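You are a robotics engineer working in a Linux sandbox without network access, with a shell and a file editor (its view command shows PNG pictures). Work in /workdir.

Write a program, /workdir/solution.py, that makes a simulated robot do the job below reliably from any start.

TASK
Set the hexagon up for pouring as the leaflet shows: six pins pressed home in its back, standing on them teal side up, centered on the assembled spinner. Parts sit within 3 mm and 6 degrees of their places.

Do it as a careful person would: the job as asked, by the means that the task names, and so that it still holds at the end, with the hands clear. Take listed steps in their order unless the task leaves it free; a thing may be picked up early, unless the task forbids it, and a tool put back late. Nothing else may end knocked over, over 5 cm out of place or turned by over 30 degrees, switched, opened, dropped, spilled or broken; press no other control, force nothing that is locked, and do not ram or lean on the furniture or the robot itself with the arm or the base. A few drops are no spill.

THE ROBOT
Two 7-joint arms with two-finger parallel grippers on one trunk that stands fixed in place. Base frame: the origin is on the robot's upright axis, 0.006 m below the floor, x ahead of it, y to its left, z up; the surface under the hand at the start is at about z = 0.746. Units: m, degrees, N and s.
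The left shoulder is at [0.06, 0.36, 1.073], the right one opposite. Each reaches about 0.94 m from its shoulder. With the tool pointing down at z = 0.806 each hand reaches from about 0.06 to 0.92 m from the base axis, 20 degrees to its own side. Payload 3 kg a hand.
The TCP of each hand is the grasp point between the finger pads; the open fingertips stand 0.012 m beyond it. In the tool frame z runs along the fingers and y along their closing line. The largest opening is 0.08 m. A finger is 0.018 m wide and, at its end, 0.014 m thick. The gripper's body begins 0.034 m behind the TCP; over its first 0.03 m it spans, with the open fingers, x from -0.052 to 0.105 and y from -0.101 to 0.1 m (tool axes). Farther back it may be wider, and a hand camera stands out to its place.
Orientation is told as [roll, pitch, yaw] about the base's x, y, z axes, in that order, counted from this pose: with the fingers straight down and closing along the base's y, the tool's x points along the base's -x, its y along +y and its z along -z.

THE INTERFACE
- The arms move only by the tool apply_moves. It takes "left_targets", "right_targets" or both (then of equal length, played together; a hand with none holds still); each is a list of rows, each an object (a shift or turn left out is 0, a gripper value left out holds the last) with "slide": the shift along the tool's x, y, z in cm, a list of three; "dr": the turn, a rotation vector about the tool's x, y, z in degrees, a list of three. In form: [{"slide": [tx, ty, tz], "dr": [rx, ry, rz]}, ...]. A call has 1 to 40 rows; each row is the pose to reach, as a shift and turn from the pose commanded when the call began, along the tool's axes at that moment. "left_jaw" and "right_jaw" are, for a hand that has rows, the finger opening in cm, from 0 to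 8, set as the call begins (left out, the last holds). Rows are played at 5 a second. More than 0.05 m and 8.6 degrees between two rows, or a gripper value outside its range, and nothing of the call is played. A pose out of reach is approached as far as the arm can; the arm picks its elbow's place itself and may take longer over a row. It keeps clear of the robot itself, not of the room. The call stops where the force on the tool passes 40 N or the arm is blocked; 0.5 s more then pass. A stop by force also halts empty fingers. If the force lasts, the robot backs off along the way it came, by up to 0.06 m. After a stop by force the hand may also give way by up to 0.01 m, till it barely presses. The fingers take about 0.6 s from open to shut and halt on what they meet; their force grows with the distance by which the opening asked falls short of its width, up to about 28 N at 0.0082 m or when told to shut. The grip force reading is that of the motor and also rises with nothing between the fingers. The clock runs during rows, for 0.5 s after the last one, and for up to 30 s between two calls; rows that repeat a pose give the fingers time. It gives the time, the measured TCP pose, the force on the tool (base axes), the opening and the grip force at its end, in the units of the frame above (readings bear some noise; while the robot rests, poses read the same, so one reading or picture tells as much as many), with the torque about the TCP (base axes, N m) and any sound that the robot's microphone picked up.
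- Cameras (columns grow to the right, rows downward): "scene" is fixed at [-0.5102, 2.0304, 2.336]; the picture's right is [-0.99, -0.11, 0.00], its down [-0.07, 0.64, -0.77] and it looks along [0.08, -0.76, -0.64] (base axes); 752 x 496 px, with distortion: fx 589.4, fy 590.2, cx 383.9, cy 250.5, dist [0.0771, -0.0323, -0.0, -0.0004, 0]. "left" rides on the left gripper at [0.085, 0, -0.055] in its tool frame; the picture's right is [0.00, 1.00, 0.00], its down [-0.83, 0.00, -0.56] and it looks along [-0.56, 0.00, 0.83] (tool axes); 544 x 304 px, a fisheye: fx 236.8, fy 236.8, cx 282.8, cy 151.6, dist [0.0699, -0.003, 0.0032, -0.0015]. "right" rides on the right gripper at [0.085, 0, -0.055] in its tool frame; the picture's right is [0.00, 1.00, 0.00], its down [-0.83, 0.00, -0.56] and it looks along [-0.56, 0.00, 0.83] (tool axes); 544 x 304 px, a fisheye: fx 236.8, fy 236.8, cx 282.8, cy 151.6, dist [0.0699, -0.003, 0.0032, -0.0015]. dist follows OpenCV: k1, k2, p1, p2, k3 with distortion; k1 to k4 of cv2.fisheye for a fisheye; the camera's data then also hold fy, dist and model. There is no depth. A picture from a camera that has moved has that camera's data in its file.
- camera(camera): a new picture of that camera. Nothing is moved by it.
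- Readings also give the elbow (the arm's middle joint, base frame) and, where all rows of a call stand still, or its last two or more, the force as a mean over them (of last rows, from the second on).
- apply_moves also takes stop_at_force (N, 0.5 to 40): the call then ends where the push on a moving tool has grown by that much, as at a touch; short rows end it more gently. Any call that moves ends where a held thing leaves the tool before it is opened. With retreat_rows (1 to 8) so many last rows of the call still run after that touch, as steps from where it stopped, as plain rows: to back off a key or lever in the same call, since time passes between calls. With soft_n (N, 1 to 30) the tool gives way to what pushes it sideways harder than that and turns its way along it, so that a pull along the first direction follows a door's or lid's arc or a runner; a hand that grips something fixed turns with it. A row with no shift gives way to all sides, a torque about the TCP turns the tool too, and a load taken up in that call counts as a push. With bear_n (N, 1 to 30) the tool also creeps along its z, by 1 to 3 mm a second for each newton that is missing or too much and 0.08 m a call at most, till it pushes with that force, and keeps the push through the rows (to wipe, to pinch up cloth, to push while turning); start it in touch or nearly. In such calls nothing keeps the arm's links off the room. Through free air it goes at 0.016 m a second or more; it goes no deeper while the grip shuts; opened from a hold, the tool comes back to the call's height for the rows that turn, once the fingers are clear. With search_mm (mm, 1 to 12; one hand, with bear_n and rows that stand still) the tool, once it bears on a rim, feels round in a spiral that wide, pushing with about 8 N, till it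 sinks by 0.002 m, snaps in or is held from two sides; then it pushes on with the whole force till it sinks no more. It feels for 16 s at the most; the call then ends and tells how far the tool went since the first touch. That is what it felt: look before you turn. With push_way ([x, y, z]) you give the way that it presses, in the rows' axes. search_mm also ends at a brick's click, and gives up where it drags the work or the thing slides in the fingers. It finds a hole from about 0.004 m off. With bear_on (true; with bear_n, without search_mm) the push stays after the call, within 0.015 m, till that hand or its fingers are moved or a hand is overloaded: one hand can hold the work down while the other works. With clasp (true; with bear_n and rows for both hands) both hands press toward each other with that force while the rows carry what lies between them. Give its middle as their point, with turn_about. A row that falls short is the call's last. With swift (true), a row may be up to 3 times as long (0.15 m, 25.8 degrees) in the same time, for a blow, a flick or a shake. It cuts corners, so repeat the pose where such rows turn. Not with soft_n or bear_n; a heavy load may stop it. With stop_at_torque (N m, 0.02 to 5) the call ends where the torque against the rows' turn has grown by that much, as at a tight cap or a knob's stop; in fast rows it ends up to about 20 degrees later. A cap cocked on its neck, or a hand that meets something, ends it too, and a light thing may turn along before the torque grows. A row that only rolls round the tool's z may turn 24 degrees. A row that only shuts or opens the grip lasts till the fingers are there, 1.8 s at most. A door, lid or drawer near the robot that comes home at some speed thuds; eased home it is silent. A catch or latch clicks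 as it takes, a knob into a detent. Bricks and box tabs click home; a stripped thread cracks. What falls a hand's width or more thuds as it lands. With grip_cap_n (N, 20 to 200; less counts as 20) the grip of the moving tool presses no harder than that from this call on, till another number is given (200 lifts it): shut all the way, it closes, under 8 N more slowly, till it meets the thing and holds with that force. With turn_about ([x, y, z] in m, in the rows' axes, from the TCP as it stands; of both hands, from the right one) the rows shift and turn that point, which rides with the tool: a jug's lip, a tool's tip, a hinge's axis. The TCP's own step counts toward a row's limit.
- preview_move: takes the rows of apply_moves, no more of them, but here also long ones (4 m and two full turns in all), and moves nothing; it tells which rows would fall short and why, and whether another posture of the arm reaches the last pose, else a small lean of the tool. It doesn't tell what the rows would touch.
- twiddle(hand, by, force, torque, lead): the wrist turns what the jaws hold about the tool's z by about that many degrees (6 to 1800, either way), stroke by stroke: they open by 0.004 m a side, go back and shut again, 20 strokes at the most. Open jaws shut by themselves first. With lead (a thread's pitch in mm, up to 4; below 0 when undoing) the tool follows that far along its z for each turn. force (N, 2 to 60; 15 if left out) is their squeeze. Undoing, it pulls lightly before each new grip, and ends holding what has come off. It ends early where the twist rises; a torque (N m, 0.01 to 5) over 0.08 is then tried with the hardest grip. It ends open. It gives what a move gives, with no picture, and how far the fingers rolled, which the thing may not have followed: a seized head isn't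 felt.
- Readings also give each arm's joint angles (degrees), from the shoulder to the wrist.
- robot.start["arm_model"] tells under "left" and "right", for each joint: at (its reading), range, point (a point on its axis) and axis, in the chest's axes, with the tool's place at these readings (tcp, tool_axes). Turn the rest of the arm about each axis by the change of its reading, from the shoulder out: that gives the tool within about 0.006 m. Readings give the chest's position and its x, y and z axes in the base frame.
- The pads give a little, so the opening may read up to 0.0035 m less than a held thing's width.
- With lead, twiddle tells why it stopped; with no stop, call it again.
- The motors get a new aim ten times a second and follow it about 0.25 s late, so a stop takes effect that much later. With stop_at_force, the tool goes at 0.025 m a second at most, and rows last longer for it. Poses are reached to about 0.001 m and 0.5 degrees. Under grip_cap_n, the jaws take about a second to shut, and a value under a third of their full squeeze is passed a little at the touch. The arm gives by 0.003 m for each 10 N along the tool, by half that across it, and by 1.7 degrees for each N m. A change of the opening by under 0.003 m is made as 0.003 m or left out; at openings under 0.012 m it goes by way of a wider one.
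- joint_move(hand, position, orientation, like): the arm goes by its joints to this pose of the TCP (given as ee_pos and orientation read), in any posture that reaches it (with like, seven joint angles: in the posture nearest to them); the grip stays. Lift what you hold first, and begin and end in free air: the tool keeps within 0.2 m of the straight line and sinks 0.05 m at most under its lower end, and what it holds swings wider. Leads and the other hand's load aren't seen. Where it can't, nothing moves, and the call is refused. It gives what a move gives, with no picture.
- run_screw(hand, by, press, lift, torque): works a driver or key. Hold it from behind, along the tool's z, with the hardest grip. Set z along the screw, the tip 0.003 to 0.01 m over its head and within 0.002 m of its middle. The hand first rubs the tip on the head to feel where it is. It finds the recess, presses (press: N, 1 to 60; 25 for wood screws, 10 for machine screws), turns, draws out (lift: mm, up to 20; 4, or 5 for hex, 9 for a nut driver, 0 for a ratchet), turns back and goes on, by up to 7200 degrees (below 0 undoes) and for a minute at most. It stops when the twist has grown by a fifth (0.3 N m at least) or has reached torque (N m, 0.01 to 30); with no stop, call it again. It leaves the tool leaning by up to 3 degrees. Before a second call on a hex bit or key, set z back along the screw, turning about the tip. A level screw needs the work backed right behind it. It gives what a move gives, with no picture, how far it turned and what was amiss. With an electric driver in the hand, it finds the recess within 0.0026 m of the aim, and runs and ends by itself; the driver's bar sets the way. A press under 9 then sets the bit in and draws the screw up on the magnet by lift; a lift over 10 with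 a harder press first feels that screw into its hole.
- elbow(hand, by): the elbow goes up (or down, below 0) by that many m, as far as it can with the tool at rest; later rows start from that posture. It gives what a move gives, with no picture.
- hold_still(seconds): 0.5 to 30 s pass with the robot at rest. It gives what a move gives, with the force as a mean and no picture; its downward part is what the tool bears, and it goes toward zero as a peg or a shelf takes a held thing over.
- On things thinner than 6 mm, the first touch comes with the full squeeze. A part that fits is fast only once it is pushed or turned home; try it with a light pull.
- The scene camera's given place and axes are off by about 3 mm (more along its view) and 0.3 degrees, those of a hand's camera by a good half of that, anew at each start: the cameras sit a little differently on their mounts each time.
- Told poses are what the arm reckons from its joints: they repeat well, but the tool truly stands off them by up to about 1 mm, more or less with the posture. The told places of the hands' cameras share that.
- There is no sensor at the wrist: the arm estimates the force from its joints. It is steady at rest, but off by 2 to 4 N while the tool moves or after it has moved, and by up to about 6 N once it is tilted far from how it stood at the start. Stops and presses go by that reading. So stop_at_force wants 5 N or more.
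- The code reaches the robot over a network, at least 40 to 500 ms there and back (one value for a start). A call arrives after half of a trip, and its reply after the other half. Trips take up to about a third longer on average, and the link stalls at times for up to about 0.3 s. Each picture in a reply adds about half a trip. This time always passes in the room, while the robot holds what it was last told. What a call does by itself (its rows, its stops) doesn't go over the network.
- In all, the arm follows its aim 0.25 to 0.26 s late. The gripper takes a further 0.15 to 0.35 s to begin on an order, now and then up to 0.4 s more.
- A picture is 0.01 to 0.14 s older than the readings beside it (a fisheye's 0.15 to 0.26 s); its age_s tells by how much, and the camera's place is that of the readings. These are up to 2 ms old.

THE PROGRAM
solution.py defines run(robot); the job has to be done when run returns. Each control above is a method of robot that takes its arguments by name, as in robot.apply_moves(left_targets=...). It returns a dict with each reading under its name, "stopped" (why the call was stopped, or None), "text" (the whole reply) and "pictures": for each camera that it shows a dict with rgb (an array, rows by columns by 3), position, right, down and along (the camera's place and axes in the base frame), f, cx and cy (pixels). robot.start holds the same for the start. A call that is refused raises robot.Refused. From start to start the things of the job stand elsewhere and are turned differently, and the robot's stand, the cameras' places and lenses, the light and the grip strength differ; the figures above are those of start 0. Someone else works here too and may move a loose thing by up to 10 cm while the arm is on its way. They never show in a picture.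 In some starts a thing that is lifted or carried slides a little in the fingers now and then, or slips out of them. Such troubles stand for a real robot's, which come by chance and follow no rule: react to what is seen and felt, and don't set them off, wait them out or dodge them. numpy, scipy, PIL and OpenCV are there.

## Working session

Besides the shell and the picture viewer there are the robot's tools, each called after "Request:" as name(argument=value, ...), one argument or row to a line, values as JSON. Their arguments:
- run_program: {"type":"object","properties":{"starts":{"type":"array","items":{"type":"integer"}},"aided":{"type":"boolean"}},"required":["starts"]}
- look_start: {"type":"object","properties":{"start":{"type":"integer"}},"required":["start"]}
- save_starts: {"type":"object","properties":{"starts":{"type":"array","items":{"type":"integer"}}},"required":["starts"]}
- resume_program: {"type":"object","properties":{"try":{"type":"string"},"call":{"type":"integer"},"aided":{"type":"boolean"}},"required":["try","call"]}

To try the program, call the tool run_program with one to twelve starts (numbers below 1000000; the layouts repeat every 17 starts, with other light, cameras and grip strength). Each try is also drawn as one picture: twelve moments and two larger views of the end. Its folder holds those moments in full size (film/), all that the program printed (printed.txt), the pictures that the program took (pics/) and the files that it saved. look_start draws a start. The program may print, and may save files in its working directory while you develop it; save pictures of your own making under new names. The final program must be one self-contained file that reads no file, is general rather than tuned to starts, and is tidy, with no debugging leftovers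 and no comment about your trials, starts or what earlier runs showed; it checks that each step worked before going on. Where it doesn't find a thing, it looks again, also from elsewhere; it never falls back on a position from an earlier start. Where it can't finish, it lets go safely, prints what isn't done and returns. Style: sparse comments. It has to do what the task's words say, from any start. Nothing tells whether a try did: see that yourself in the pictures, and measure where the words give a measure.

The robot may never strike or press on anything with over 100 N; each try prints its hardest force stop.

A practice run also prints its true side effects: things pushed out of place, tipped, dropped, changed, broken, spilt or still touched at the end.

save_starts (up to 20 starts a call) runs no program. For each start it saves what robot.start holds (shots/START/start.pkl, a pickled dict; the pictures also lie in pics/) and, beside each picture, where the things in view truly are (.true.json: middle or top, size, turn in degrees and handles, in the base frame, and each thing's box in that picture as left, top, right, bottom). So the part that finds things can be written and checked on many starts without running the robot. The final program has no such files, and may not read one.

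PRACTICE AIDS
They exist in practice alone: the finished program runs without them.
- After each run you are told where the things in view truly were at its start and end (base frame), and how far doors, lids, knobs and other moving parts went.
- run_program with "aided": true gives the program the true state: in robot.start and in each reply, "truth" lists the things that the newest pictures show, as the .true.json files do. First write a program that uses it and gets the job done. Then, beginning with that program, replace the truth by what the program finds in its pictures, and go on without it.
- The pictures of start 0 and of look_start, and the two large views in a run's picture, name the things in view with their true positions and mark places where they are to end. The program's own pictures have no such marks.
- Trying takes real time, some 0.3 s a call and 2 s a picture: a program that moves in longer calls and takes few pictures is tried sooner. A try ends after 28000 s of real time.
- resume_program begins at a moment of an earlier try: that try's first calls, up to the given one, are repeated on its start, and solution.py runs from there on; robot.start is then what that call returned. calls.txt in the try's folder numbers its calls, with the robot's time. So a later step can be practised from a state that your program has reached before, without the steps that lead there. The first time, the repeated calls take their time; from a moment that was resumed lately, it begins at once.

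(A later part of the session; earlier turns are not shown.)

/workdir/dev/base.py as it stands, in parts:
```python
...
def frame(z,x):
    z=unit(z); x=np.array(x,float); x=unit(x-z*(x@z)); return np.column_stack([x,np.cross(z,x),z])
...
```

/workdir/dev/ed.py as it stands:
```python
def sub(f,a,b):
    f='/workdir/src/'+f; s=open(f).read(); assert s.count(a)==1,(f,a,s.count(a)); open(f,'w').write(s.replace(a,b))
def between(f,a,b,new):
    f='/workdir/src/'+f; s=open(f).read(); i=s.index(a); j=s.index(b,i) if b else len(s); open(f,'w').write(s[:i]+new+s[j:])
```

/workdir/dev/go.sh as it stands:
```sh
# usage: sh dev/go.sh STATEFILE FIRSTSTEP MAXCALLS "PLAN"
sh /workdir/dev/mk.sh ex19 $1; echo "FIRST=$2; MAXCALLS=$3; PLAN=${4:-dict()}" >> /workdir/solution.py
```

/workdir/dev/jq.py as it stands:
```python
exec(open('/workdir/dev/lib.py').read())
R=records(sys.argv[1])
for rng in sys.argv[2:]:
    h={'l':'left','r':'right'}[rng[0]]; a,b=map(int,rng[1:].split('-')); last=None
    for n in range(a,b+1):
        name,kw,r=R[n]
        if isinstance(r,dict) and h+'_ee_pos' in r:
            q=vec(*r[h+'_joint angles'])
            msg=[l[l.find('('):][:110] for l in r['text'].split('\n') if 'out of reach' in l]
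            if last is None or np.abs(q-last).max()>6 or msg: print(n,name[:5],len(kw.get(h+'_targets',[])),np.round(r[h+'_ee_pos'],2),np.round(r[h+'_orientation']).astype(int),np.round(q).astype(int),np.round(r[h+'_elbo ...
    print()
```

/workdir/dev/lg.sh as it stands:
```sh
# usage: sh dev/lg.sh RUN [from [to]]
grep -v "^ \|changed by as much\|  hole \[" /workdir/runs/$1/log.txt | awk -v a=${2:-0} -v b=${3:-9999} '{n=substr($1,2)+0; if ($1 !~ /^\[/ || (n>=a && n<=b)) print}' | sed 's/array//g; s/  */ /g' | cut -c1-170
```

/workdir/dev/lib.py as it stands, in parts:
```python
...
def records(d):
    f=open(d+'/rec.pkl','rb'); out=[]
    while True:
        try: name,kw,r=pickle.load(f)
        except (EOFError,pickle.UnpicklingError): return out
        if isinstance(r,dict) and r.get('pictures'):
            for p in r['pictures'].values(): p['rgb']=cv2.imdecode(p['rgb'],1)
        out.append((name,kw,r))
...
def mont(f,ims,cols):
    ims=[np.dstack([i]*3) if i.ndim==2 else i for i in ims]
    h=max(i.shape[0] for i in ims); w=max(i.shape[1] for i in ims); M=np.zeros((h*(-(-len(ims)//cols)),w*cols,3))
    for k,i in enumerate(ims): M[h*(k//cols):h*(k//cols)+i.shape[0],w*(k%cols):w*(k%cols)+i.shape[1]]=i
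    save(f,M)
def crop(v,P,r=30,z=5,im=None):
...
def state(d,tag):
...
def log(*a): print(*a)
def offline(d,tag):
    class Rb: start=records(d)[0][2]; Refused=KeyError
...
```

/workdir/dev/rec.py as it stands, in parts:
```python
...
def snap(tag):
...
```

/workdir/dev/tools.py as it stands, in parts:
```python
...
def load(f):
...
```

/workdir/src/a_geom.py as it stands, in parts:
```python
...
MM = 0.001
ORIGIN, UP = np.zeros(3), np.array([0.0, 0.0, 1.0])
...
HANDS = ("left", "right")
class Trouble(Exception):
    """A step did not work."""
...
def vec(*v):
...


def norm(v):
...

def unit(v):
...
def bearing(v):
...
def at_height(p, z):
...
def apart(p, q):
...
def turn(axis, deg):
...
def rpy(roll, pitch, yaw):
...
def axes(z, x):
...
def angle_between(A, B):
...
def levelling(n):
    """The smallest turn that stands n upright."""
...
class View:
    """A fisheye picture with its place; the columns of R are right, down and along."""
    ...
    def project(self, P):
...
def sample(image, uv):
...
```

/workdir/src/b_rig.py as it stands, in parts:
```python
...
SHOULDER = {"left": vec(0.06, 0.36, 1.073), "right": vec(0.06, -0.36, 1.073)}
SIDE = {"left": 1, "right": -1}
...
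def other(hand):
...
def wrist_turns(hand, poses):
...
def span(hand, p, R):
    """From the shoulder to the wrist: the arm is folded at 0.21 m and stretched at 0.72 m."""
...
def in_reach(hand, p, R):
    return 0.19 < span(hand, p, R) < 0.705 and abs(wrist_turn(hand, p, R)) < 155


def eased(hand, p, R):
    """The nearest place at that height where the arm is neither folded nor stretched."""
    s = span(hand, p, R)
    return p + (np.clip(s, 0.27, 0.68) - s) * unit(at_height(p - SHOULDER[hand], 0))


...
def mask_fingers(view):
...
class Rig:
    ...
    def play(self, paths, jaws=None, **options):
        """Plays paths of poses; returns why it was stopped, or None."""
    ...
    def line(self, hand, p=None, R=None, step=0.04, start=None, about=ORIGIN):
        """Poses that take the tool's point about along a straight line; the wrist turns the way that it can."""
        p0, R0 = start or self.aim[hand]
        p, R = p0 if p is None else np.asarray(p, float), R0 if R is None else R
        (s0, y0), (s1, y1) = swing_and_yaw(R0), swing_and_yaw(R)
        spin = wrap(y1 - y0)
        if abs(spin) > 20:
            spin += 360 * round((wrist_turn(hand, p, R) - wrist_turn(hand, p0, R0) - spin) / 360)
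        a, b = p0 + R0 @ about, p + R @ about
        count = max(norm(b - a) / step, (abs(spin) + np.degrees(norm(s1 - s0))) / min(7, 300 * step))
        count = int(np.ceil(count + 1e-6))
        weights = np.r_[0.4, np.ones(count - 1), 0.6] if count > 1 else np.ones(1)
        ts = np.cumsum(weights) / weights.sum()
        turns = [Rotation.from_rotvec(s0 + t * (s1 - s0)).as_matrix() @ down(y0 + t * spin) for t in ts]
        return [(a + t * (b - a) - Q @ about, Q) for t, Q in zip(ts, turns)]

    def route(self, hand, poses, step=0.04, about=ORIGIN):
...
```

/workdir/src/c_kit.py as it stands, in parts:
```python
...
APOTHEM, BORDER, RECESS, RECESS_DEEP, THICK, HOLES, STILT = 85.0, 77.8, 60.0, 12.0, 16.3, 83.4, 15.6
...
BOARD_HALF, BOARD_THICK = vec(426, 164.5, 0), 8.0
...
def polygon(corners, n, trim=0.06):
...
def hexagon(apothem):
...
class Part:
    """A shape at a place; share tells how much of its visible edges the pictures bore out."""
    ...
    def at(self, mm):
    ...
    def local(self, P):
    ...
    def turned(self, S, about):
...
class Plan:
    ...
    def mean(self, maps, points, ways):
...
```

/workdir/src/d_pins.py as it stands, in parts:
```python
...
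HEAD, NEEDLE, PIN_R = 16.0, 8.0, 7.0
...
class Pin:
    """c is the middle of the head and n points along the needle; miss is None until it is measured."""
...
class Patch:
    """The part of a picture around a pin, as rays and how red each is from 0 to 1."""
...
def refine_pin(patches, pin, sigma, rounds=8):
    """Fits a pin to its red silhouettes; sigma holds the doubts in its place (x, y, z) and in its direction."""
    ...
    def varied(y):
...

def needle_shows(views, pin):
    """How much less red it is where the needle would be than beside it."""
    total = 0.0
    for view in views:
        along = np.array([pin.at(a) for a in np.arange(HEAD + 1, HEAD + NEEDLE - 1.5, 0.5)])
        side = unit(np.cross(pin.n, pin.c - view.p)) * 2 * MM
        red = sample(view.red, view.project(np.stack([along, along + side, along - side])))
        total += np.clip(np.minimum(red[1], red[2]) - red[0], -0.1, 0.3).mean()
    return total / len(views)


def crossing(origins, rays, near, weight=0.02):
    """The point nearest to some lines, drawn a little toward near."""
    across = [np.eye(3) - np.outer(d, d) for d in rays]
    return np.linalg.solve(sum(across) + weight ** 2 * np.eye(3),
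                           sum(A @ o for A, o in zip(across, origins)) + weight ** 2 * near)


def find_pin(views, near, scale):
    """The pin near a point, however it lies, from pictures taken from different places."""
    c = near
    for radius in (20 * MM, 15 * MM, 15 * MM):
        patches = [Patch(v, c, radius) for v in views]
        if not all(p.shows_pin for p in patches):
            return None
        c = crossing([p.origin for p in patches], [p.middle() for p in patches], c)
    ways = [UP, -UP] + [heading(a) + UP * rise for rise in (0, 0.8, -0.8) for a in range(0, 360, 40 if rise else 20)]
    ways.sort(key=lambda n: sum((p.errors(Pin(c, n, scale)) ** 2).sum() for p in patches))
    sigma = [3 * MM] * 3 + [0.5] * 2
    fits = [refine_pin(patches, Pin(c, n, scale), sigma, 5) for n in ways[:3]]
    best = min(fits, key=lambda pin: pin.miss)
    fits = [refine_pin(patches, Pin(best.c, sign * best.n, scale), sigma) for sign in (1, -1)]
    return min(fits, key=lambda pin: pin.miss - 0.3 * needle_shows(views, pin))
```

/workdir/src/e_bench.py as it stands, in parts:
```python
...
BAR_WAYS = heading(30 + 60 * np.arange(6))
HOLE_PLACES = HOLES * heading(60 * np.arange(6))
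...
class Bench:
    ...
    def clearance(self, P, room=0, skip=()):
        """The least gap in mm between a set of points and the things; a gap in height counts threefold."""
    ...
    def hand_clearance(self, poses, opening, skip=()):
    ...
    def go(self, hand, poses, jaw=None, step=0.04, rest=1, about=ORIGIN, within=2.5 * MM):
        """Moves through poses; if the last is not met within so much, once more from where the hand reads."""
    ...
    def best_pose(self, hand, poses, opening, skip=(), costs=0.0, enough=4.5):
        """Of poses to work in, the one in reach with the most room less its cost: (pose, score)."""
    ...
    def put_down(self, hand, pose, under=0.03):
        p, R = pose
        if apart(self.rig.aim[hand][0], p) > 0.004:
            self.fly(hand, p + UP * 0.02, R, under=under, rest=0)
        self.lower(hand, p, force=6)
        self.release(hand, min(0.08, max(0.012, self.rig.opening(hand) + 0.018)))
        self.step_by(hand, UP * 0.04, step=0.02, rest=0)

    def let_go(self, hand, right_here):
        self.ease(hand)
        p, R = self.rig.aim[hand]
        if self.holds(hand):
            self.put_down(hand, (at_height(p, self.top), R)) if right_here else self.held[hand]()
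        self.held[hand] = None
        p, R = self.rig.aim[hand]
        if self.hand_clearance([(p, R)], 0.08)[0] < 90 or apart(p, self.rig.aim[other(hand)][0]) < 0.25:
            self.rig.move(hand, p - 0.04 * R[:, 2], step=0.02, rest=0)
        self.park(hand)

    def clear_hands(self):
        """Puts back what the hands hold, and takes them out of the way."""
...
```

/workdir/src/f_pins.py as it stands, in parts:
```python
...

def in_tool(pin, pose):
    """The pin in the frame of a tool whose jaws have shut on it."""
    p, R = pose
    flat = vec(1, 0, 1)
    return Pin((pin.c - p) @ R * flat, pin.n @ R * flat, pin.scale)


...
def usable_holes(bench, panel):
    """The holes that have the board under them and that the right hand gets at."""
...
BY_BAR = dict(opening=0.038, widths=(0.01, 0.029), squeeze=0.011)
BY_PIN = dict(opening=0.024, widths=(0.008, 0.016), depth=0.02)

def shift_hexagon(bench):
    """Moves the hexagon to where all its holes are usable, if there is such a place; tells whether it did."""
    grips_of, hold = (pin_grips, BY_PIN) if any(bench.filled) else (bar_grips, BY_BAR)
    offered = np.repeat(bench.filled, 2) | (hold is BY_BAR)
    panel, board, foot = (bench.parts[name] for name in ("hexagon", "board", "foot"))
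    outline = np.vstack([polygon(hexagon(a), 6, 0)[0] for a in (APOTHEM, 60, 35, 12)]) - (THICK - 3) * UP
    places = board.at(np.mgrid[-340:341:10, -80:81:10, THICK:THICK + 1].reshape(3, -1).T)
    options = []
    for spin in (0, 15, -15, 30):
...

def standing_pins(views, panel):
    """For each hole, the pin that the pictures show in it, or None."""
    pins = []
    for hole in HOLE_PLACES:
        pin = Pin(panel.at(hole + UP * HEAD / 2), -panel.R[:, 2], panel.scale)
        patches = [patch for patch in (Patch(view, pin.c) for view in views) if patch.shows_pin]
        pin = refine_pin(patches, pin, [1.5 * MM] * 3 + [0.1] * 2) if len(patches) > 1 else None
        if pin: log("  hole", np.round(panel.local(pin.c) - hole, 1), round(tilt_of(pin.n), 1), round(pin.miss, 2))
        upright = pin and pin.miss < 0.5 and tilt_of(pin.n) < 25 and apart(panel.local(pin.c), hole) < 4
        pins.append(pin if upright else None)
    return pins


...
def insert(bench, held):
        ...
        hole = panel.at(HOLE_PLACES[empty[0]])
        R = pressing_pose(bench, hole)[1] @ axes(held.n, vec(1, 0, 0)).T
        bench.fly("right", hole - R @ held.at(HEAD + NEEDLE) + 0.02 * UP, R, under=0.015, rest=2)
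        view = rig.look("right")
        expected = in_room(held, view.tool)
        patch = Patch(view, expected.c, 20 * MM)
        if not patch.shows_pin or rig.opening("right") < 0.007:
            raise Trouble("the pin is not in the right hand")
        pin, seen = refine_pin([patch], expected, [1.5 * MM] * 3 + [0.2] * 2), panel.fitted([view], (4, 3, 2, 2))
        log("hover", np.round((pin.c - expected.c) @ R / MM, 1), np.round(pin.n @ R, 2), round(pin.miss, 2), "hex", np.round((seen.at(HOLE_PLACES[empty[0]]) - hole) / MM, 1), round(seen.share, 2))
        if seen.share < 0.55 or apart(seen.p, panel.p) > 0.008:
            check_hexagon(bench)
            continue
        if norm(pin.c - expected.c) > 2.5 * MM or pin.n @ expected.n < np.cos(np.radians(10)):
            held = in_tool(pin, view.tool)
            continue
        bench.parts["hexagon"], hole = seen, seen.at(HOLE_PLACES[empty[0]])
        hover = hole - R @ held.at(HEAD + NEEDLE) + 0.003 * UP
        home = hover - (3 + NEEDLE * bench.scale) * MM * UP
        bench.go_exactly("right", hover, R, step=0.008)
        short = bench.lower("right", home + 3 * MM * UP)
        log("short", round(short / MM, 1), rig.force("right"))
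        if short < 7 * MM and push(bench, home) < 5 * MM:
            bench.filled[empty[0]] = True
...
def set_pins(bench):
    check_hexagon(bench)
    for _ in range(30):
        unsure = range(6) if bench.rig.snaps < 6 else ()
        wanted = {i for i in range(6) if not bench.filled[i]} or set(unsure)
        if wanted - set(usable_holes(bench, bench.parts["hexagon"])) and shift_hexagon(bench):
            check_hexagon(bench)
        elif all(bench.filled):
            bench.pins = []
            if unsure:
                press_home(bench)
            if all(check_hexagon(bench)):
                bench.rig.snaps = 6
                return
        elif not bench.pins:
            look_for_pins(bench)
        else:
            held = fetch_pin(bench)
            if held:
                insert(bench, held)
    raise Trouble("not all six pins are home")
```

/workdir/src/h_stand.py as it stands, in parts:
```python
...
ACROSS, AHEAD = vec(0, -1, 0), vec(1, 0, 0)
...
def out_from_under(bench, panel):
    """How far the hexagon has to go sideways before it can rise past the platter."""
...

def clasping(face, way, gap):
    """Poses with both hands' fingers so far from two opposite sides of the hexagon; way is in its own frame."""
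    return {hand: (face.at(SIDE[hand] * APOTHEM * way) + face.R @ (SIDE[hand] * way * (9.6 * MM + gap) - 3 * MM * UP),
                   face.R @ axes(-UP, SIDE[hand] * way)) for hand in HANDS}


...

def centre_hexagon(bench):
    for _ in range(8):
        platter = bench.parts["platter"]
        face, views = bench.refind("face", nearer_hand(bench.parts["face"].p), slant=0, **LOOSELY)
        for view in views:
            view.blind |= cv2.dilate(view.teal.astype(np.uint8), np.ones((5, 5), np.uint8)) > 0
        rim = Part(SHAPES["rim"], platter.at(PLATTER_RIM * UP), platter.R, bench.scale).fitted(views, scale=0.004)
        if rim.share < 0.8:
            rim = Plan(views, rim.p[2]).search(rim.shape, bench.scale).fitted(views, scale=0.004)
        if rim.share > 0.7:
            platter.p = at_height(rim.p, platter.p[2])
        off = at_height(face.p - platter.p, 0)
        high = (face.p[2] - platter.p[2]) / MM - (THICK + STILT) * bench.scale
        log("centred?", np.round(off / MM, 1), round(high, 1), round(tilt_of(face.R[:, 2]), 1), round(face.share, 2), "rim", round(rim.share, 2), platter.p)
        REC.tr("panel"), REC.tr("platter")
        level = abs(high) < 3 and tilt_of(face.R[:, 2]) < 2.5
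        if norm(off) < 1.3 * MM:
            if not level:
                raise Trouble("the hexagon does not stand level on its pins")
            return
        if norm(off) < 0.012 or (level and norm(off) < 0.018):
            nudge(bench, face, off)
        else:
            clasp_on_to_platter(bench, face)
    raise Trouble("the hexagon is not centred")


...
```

```bash
cd /workdir && cp -r src dev/src_bak3 && cat > dev/e1.py <<'E'
exec(open('/workdir/dev/ed.py').read())
sub('e_bench.py','''        if apart(self.rig.aim[hand][0], p) > 0.004:
''','''        if apart(self.rig.aim[hand][0], p) > 0.004 or angle_between(self.rig.aim[hand][1], R) > 4:
''')
sub('b_rig.py','''    return 0.19 < span(hand, p, R) < 0.705''','''    return 0.215 < span(hand, p, R) < 0.705''')
sub('b_rig.py','''def eased(hand, p, R):
    """The nearest place at that height where the arm is neither folded nor stretched."""
    s = span(hand, p, R)
    return p + (np.clip(s, 0.27, 0.68) - s) * unit(at_height(p - SHOULDER[hand], 0))
''','''def eased(hand, p, R, least=0.27, most=0.68):
    """The nearest place at that height where the arm is neither folded nor stretched."""
    s = span(hand, p, R)
    return p + (np.clip(s, least, most) - s) * unit(at_height(p - SHOULDER[hand], 0))
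''')
sub('b_rig.py','''        return [(a + t * (b - a) - Q @ about, Q) for t, Q in zip(ts, turns)]
''','''        return [(eased(hand, a + t * (b - a) - Q @ about, Q, 0.215, np.inf), Q) for t, Q in zip(ts, turns)]
''')
sub('e_bench.py','''        if self.hand_clearance([(p, R)], 0.08)[0] < 90 or apart(p, self.rig.aim[other(hand)][0]) < 0.25:
''','''        if p[2] < self.top + 0.12 or apart(p, self.rig.aim[other(hand)][0]) < 0.25:
''')
between('f_pins.py','def shift_hexagon','def standing_pins','''def hexagon_places(bench, wanted, least):
    """Free places for the hexagon, those first where most of the wanted holes are usable."""
    panel, board, foot = (bench.parts[name] for name in ("hexagon", "board", "foot"))
    outline = np.vstack([polygon(hexagon(a), 6, 0)[0] for a in (APOTHEM, 60, 35, 12)]) - (THICK - 3) * UP
    places = board.at(np.mgrid[-370:371:10, -110:111:10, THICK:THICK + 1].reshape(3, -1).T)
    crowding = (0.225 - np.linalg.norm((places - foot.p)[:, :2], axis=1)).clip(0)
    options = []
    for spin in range(-180, 180, 15):
        R = turn(UP, bearing(panel.R[:, 0]) + spin)
        holes, body = (places[:, None] + points @ R.T * MM * bench.scale for points in (HOLE_PLACES, outline))
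        backed = (BOARD_HALF - np.abs(board.local(holes)))[..., :2].min(2) > 10
        near = np.linalg.norm((holes - SHOULDER["right"])[..., :2], axis=2) < 0.76
        count = (backed & near)[:, wanted].sum(1)
        costs = np.linalg.norm(places - panel.p, axis=1) + 3 * crowding + 3e-4 * abs(spin) - 0.03 * backed.sum(1) - count
        good = np.flatnonzero(count >= least)
        good = good[bench.clearance(body[good], 0, ["hexagon"]) > 6]
        options += [(costs[i], Part(panel.shape, places[i], R, bench.scale)) for i in good]
    return [goal for _, goal in sorted(options, key=lambda option: option[0])]


def shift_hexagon(bench, wanted):
    """Moves the hexagon if that makes all wanted holes usable, or if none is; tells whether it did."""
    def usable(place):
        return len(set(wanted) & set(usable_holes(bench, place)))

    panel = bench.parts["hexagon"]
    if usable(panel) == len(wanted):
        return False
    least = len(wanted) if usable(panel) else 1
    grips_of, hold = (pin_grips, BY_PIN) if any(bench.filled) else (bar_grips, BY_BAR)
    offered = np.repeat(bench.filled, 2) | (hold is BY_BAR)
    for goal in hexagon_places(bench, wanted, least)[:300]:
        grips = [(start, end) for start, end, there in zip(grips_of(panel), grips_of(goal), offered) if there]
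        scores = [min(bench.best_pose("right", [pose], hold["opening"], ["hexagon"], enough=10)[1] for pose in pair)
                  - 0.005 * wrist_turns("right", pair).max() for pair in grips]
        if max(scores) > -np.inf and usable(goal) >= least:
            start, end = grips[int(np.argmax(scores))]
            log("shift", panel.p, goal.p, round(angle_between(panel.R, goal.R)), usable(panel), usable(goal), wanted)
            bench.pick("right", start, name="hexagon", **hold)
            way = [(p + height * UP, R) for (p, R), height in ((start, 0.05), (end, 0.05), (end, 0.012))]
            bench.go("right", way, step=0.015, about=panel.in_tool(start).p)
            bench.parts["hexagon"] = goal
            bench.put_down("right", end)
            return True
    return False


''')
sub('f_pins.py','''        unsure = range(6) if bench.rig.snaps < 6 else ()
        wanted = {i for i in range(6) if not bench.filled[i]} or set(unsure)
        if wanted - set(usable_holes(bench, bench.parts["hexagon"])) and shift_hexagon(bench):
''','''        unsure = list(range(6)) * (bench.rig.snaps < 6)
        if shift_hexagon(bench, [i for i in range(6) if not bench.filled[i]] or unsure):
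''')
sub('f_pins.py','''        pin, seen = refine_pin([patch], expected, [1.5 * MM] * 3 + [0.2] * 2), panel''','''        pin, seen = refine_pin([patch], expected, [MM, MM, 3 * MM, 0.2, 0.2]), panel''')
sub('f_pins.py','''            held = in_tool(pin, view.tool)
            continue''','''            held = in_tool(pin, view.tool, squared=False)
            continue''')
sub('f_pins.py','''def in_tool(pin, pose):
    """The pin in the frame of a tool whose jaws have shut on it."""
    p, R = pose
    flat = vec(1, 0, 1)
''','''def in_tool(pin, pose, squared=True):
    """The pin in a tool's frame; jaws that shut on it square it between them."""
    p, R = pose
    flat = vec(1, not squared, 1)
''')
E
python3 dev/e1.py; cat > dev/x6.py <<'E'
exec(open('/workdir/dev/lib.py').read())
for tag in ('survey','trouble156'):
    bench=offline('runs/031_start44',tag)
    wanted=[i for i in range(6) if not bench.filled[i]]
    def pick(*a,**k): raise Trouble('picked')
    bench.pick=pick
    t=time.time()
    try: print(shift_hexagon(bench,wanted))
    except Trouble as e: print(e)
    print(time.time()-t)
E
python3 dev/x6.py
```

```text
False
0.2338261604309082
shift [ 0.761 -0.091  0.772] [ 0.722 -0.077  0.772] 105 0 4 [0, 1, 4, 5]
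picked
1.4868371486663818
```

```bash
cd /workdir && cat > dev/x7.py <<'E'
exec(open('/workdir/dev/lib.py').read())
import re
out=[]
for d in sorted(glob.glob('runs/02[68]_*')+glob.glob('runs/031_*')):
    if not os.path.exists(d+'/state_survey.pkl'): continue
    s=state(d,'survey'); ns=[]
    for l in open(d+'/log.txt'):
        m=re.match(r'\[(\d+) \d+s\] examined \w+ \[.*?\] \(array\(\[(.*?)\]\), array\(\[(.*?)\]\)',l)
        if m: ns.append((int(m[1]),vec(*map(float,m[2].split(','))),vec(*map(float,m[3].split(',')))))
    ns=[x for x in ns if abs(x[2][2])<0.3][:13]
    R=records(d)
    for n,c,nn in ns:
        V=[]
        for k in [k for k in range(n-6,n+1) if R[k][0]=='camera'][-2:]:
            h=R[k][1]['camera']; last=R[k-1][2]; v=View(R[k][2]['pictures'][h],s['mount'][h]); v.hand=h; v.tool=(vec(*last[h+'_ee_pos']),rpy(*last[h+'_orientation'])); v.opening=last[h+'_opening']; mask_fingers(v); v.truth=R[k][2].get('truth',[]); V.append(v)
        T=[t for v in V for t in v.truth if t['name'].endswith('pin')]
        if not T: continue
        t=min(T,key=lambda t:norm(vec(*t['centre'])-c)); sign=(vec(*t['centre'])-c)@nn/MM
        out.append((d,n,c,nn*np.sign(sign),sign,s['scale'],[(R[k][2]['pictures'][h],s['mount'][h],v.tool,v.opening) for k,v in zip([k for k in range(n-6,n+1) if R[k][0]=='camera'][-2:],V)]))
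    del R
pickle.dump(out,open('dev/lying.pkl','wb')); print(len(out),[(o[0],o[1],round(o[4],1)) for o in out if o[4]<2])
E
python3 dev/x7.py
```

```text
184 [('runs/026_start37', 192, np.float64(-4.5)), ('runs/028_start34', 59, np.float64(-4.7)), ('runs/028_start39', 271, np.float64(-16.0)), ('runs/031_start54', 154, np.float64(-3.5))]
```

```bash
cd /workdir && cat > dev/x8.py <<'E'
exec(open('/workdir/dev/lib.py').read())
def line_shows(views,pin):
    total=0
    for view in views:
        along = np.array([pin.at(a) for a in np.arange(HEAD + 2, HEAD + NEEDLE - 1.5, 0.5)])
        side = unit(np.cross(pin.n, pin.c - view.p)) * MM
        prof=np.log(sample(view.rgb, view.project(along+np.arange(-3,3.1,0.5)[:,None,None]*side)).mean(1)+10)
        c,a,b=prof[4:-4],prof[:-8],prof[8:]
        total+=(np.linalg.norm(c-(a+b)/2,axis=1)-np.linalg.norm(a-b,axis=1)/2).max()
    return total/len(views)
rows=[]; ims=[]
for d,n,c,nn,sign,scale,pics in pickle.load(open('dev/lying.pkl','rb')):
    if abs(sign)>8: continue
    V=[]
    for p,m,tool,op in pics:
        v=View(p,m); v.tool,v.opening=tool,op; mask_fingers(v); V.append(v)
    patches=[Patch(v,c) for v in V]
    if not all(p.shows_pin for p in patches): continue
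    a,b=[refine_pin(patches,Pin(c,s*nn,scale),[3*MM]*3+[.5]*2) for s in (1,-1)]
    rows.append((b.miss-a.miss,0.3*(needle_shows(V,a)-needle_shows(V,b)),line_shows(V,a)-line_shows(V,b)))
    if rows[-1][0]+rows[-1][1]<0.015 or rows[-1][2]<0.02: print(d,n,np.array(rows[-1]),round(a.miss,3)); ims+=[crop(v,c,30,3) for v in V]
rows=np.array(rows); print(np.percentile(rows,[0,2,10,50,90],axis=0))
for w in (0,0.05,0.1,0.2,0.4): print(w,np.sort(rows@vec(1,1,w))[:6])
mont('m.png',ims,8)
E
python3 dev/x8.py
```

```text
runs/026_start37 192 [ 0.008 -0.012  0.324] 0.016
runs/028_start39 144 [-0.006 -0.     0.281] 0.072
runs/028_start42 302 [0.002 0.005 0.06 ] 0.034
runs/031_start44 204 [ 0.014 -0.003  0.503] 0.043
runs/031_start54 154 [ 0.01  -0.01   0.042] 0.018
runs/031_start54 253 [ 0.01  -0.003  0.251] 0.014
runs/031_start54 267 [ 0.012 -0.     0.21 ] 0.025
runs/031_start55 116 [0.    0.004 1.601] 0.066
[[-0.006 -0.012  0.042]
 [ 0.002 -0.001  0.138]
 [ 0.007  0.013  0.303]
 [ 0.013  0.037  0.666]
 [ 0.017  0.052  1.038]]
0 [-0.006 -0.003 -0.     0.004  0.007  0.007]
0.05 [0.002 0.008 0.01  0.013 0.019 0.022]
0.1 [0.004 0.013 0.022 0.029 0.03  0.032]
0.2 [0.008 0.019 0.044 0.05  0.053 0.054]
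0.4 [0.017 0.031 0.072 0.073 0.086 0.087]
```

View /workdir/m.png

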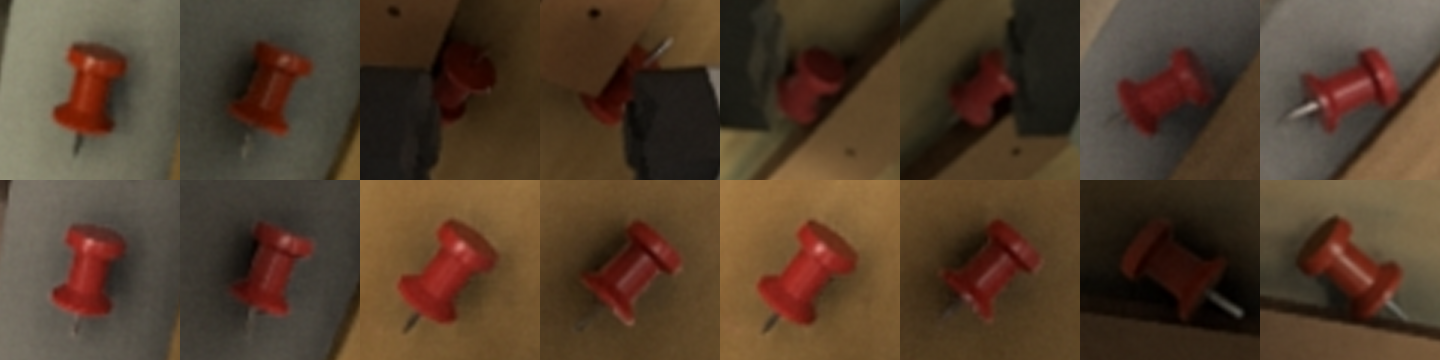

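```bash
cd /workdir && cat > dev/e2.py <<'E'
exec(open('/workdir/dev/ed.py').read())
between('d_pins.py','def needle_shows','def crossing','''def needle_shows(views, pin):
    """How clearly a thin line stands out from the ground where the needle would be."""
    total = 0.0
    for view in views:
        along = np.array([pin.at(a) for a in np.arange(HEAD + 2, HEAD + NEEDLE - 1.5, 0.5)])
        across = np.arange(-3, 3.1, 0.5)[:, None, None] * unit(np.cross(pin.n, pin.c - view.p)) * MM
        profile = np.log(sample(view.rgb, view.project(along + across)).mean(1) + 10)
        a, middle, b = profile[:-8], profile[4:-4], profile[8:]
        total += (np.linalg.norm(middle - (a + b) / 2, axis=1) - np.linalg.norm(a - b, axis=1) / 2).max()
    return total / len(views)


''')
sub('d_pins.py','pin.miss - 0.3 * needle_shows','pin.miss - 0.1 * needle_shows')
between('h_stand.py','def clasping','def centre_hexagon','''def clasping(hand, face, way, gap):
    """The pose with a hand's fingertips so far from one of two opposite sides; way is in the hexagon's frame."""
    out = SIDE[hand] * way
    R = face.R @ axes(-UP - 0.45 * out, out)
    return face.at(APOTHEM * out - THICK / 2 * UP) + gap * face.R @ out - R @ vec(-9.3, 0, 11.5) * MM, R


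def clasp_on_to_platter(bench, face):
    """Carries a hexagon that has fallen teal side up between both hands."""
    def poses(places, gap):
        return {hand: [clasping(hand, place, way, gap) for place in places] for hand in HANDS}

    def moved(part, by):
        return part.varied(np.r_[by, 0, 0, 0, 0])

    def both(places, gap, step):
        paths = {hand: rig.route(hand, path, step) + path[-1:] for hand, path in poses(places, gap).items()}
        if rig.play(paths, dict.fromkeys(HANDS, 0.03)):
            raise Trouble("the hands can't get round the hexagon")

    rig, platter, options = bench.rig, bench.parts["platter"], []
    level = levelling(face.R[:, 2])
    goal = Part(face.shape, platter.p + (THICK + STILT) * MM * bench.scale * UP, level @ face.R, bench.scale)
    for way in BAR_WAYS:
        room = min(bench.best_pose(hand, [pose], 0.03, ["face"], enough=8)[1]
                   for hand, path in poses([face, goal], 0.005).items() for pose in path)
        options.append((room - 20 * (face.R @ way) @ ACROSS - 20 * abs(face.R[2] @ way), way))
    score, way = max(options, key=lambda option: option[0])
    log("clasp options", [round(s, 1) for s, _ in options])
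    if score < 0:
        raise Trouble("the fallen hexagon can't be got at")
    bench.clear_hands()
    both([moved(face, 0.1 * UP)], 0.04, 0.03)
    both([moved(face, 0.03 * UP), face], 0.005, 0.008)
    both([face], 0, 0.002)
    out = out_from_under(bench, face) + 0.005 * UP
    high = moved(face, at_height(out, goal.p[2] + 0.03 - face.p[2] + 0.1 * norm(face.R[:2, 2])))
    stops = [face, moved(face, 0.005 * UP), moved(face, out), high, high.turned(level, high.p), moved(goal, 0.03 * UP), goal]
    places = [face] * 5
    for a, b in zip(stops, stops[1:]):
        change = np.r_[b.p - a.p, Rotation.from_matrix(b.R @ a.R.T).as_rotvec(degrees=True), 0]
        count = int(max(norm(change[:3]) / 0.015, norm(change[3:]) / 4)) + 1
        places += [a.varied(change * (i + 1) / count) for i in range(count)]
    log("clasp", len(places))
    stopped = rig.play(poses(places + [goal] * 2, 0), clasp=True, bear_n=8)
    log(rig.reply["text"])
    snap("clasped")
    bench.parts["face"] = goal
    both([goal], 0.006, 0.003)
    both([moved(goal, 0.05 * UP)], 0.03, 0.02)


''')
E
python3 dev/e2.py; sh dev/go.sh runs/028_start34/state_mount_platter.pkl 4 110 "dict(left=[7])"
```

```text
(no output)
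```

Request:
resume_program(
  try="028_start34",
  call=409,
  aided=true,
)

```text
start 34: the program ran to its end; ended at 1153 s after 113 calls; force stops 0; side effects: none; picture: runs/034_start34/film.png
truly, at the start (base frame, m): spinner foot middle [0.563, 0.016, 0.774], turned -97.0 degrees; small turntable disc middle [0.417, 0.054, 0.775], turned 82.0 degrees; round drip platter middle [0.599, 0.313, 0.775], turned -97.0 degrees; small hexagon panel middle [0.549, -0.219, 0.762], turned -150.0 degrees; jumbo pin middle [0.337, -0.096, 0.753], turned 180.0 degrees; jumbo pin middle [0.328, -0.141, 0.753], turned -95.0 degrees; jumbo pin middle [0.376, -0.2, 0.769], turned 83.0 degrees; jumbo pin middle [0.341, -0.234, 0.761], turned 128.0 degrees; jumbo pin middle [0.383, -0.323, 0.761], turned -145.0 degrees; jumbo pin middle [0.414, -0.373, 0.761], turned -145.0 degrees; spinner kit board middle [0.524, 0.021, 0.761], turned -97.0 degrees
truly, at the end (base frame, m): spinner foot middle [0.563, 0.016, 0.774], turned -97.0 degrees; small turntable disc middle [0.563, 0.016, 0.798], turned 82.0 degrees; round drip platter middle [0.563, 0.016, 0.808], turned -98.0 degrees; small hexagon panel middle [0.416, -0.014, 0.805], turned -125.0 degrees; jumbo pin middle [0.42, 0.049, 0.761], turned 64.0 degrees; jumbo pin middle [0.467, 0.052, 0.82], turned 32.0 degrees; jumbo pin middle [0.496, -0.025, 0.827], turned -12.0 degrees; spinner kit board middle [0.525, 0.021, 0.761], turned -97.0 degrees; rumpled yellow t-shirt middle [0.765, 0.547, 0.783], its own corners (two of the hem, then the upper outer ends) [[0.775, 0.626, 0.748], [0.777, 0.553, 0.748], [0.668, 0.51, 0.748], [0.855, 0.591, 0.748]], the middle of its top edge [0.743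, 0.466, 0.751], 19% lying open
While standing the hexagon on the platter's middle: the left hand was stopped: the held thing left the tool
While standing the hexagon on the platter's middle: the hands can't get round the hexagon
While standing the hexagon on the platter's middle: the hands can't get round the hexagon
While standing the hexagon on the platter's middle: the hands can't get round the hexagon
```

```bash
cd /workdir && sh dev/lg.sh 034_start34 25 75; grep "stopped:" runs/034_start34/log.txt | tail -4;  python3 dev/jq.py runs/034_start34 l48-58 r48-58
```

```text
[26 936s] INJECTED SLIP left [0.5405, 0.0822, 0.9423] [-86.8, 82.4, 3.5]
[26 944s] stopped: the held thing left the tool
[26 944s] TROUBLE the left hand was stopped: the held thing left the tool
[29 952s] CHECKPOINT trouble29
[35 959s] teal [136, 204, 0, 0]
[35 959s] fallen face [ 0.4107 -0.0043 0.7931]
[35 959s] TRUTH panel [0.41, -0.013, 0.805] -127.0 154 [0.741, 0.868]
[35 959s] TRUTH platter [0.563, 0.016, 0.808] -98.0 0 [0.802, 0.814]
[40 972s] refind face [2.3 3.7 2.5] 6.6 0.49
[40 972s] hunt face 0.54 0.99 [ 0.4065 -0.0129 0.8104] 25.2
[44 983s] refind face [-0.3 0.3 -0. ] 25.2 0.98
[44 983s] centred? [-158. -29.9 0. ] -26.9 25.2 0.98 rim 0.99 [0.5642 0.0173 0.8053]
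[44 983s] TRUTH panel [0.41, -0.013, 0.805] -127.0 154 [0.741, 0.868]
[44 983s] TRUTH platter [0.563, 0.016, 0.808] -98.0 0 [0.802, 0.814]
[44 983s] clasp options [np.float64(22.9), np.float64(-inf), np.float64(-inf), np.float64(-inf), np.float64(-inf), np.float64(-inf)]
[50 1003s] clasp 36
[51 1008s] stopped: stopped in row 20 (right hand): the arm was blocked; the commanded pose is now the measured one
[51 1008s] text: heard: pop, pop
[51 1008s] time: 1008.0
left_ee_pos: [0.4166, 0.0517, 0.9091]
left_orientation: [12.3, -19.9, -104.5]
left_wrist_force: [0.1, -1.6, 0.7]
left_ft_torque: [0.27, 0.05, -0.02]
left_opening: 0.0301
left_gripper_force: 0.1
left_joint angles: [100.3, 1.1, -55.6, 150.3, 54.8, 13.7, -109.3]
left_elbow: [0.117, 0.2962, 1.3879]
right_ee_pos: [0.3989, -0.0772, 0.9062]
right_orientation: [-12.4, -27.3, 85.0]
right_wrist_force: [0.8, 0.4, -0.6]
right_ft_torque: [-0.05, -0.03, -0.22]
right_opening: 0.0298
right_gripper_force: 0.0
right_joint angles: [-54.5, 4.8, 103.4, 151.9, 91.5, 1.1, -125.4]
right_elbow: [0.1301, -0.3188, 1.3889]
left joints allow a turn about the tool's z of: [100.0, -80.0]
right joints allow a turn about the tool's z of: [330.0, -320.0]
the right forearm leant on something, up to 22 N
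chest position: [-0.0002, 0.0004, 1.0731]
chest axes: [[1.0, 0.0, 0.0002], [0.0, 1.0, -0.0004], [-0.0002, 0.0004, 1.0]]
heard: pop, pop
stops so far: 1
stopped in row 20 (right hand): the arm was blocked; the commanded pose is now the measured one
[52 1010s] stopped: stopped in row 2 (left hand): the arm was blocked (arm near the other arm); the commanded pose is now the measured one
[52 1010s] TROUBLE the hands can't get round the hexagon
[59 1031s] CHECKPOINT trouble59
[65 1037s] teal [190, 214, 78, 101]
[65 1037s] fallen face [ 0.4198 -0.0011 0.7931]
[65 1037s] TRUTH panel [0.416, -0.014, 0.805] -125.0 155 [0.742, 0.867]
[65 1037s] TRUTH platter [0.563, 0.016, 0.808] -98.0 0 [0.802, 0.814]
[70 1049s] refind face [-0.6 0. -2.1] 8.8 0.48
[70 1049s] hunt face 0.53 0.98 [ 0.413 -0.0142 0.8105] 24.9
[74 1060s] refind face [ 0.1 0.2 -0.1] 25.0 0.99
[74 1060s] centred? [-151.3 -31.1 0. ] -26.9 25.0 0.99 rim 1.0 [0.5643 0.017 0.8053]
[74 1060s] TRUTH panel [0.416, -0.014, 0.805] -125.0 155 [0.742, 0.867]
[74 1060s] TRUTH platter [0.563, 0.016, 0.808] -98.0 0 [0.802, 0.814]
[74 1060s] clasp options [np.float64(23.6), np.float64(-inf), np.float64(-inf), np.float64(-inf), np.float64(-inf), np.float64(-inf)]
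RuntimeError: call limit

[26 944s]    stopped: the held thing left the tool
[26 944s] TROUBLE the left hand was stopped: the held thing left the tool
[51 1008s]    stopped: stopped in row 20 (right hand): the arm was blocked; the commanded pose is now the measured one
[52 1010s]    stopped: stopped in row 2 (left hand): the arm was blocked (arm near the other arm); the commanded pose is now the measured one
48 apply 22 [0.43 0.12 0.93] [  25  -15 -109] [  87   -8  -44  158   68   -3 -133] [0.12 0.35 1.39]
49 apply 18 [0.42 0.09 0.82] [  25  -15 -109] [ 100   26  -53  144  124   21 -170] [0.09 0.17 1.33]
51 apply 38 [0.42 0.05 0.91] [  12  -20 -104] [ 100    1  -56  150   55   14 -109] [0.12 0.3  1.39]
54 apply 4 [0.41 0.07 0.95] [  12  -20 -104] [ 84 -12 -46 156  20  13 -83] [0.12 0.37 1.39]
55 apply 20 [0.4  0.56 1.05] [0 0 0] [  3 -30 -32 147 -18  60 -16] [-0.03  0.41  1.38]
56 joint 0 [0.4  0.56 1.05] [0 0 0] [-20 -26 -10 148  -5  58 -26] [-0.01  0.35  1.39]

48 apply 22 [ 0.39 -0.15  0.89] [-28 -29  92] [ -23  -14   64  159  136   18 -173] [ 0.05 -0.28  1.39]
49 apply 18 [ 0.39 -0.11  0.8 ] [-28 -29  92] [ -71  -33  120  153  151   35 -171] [ 0.06 -0.14  1.32]
51 apply 38 [ 0.4  -0.08  0.91] [-12 -27  85] [ -54    5  103  152   92    1 -125] [ 0.13 -0.32  1.39]
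58 apply 18 [ 0.4  -0.56  1.05] [0 0 0] [-147   49  123  145  -41   72    3] [-0.08 -0.53  1.32]
```

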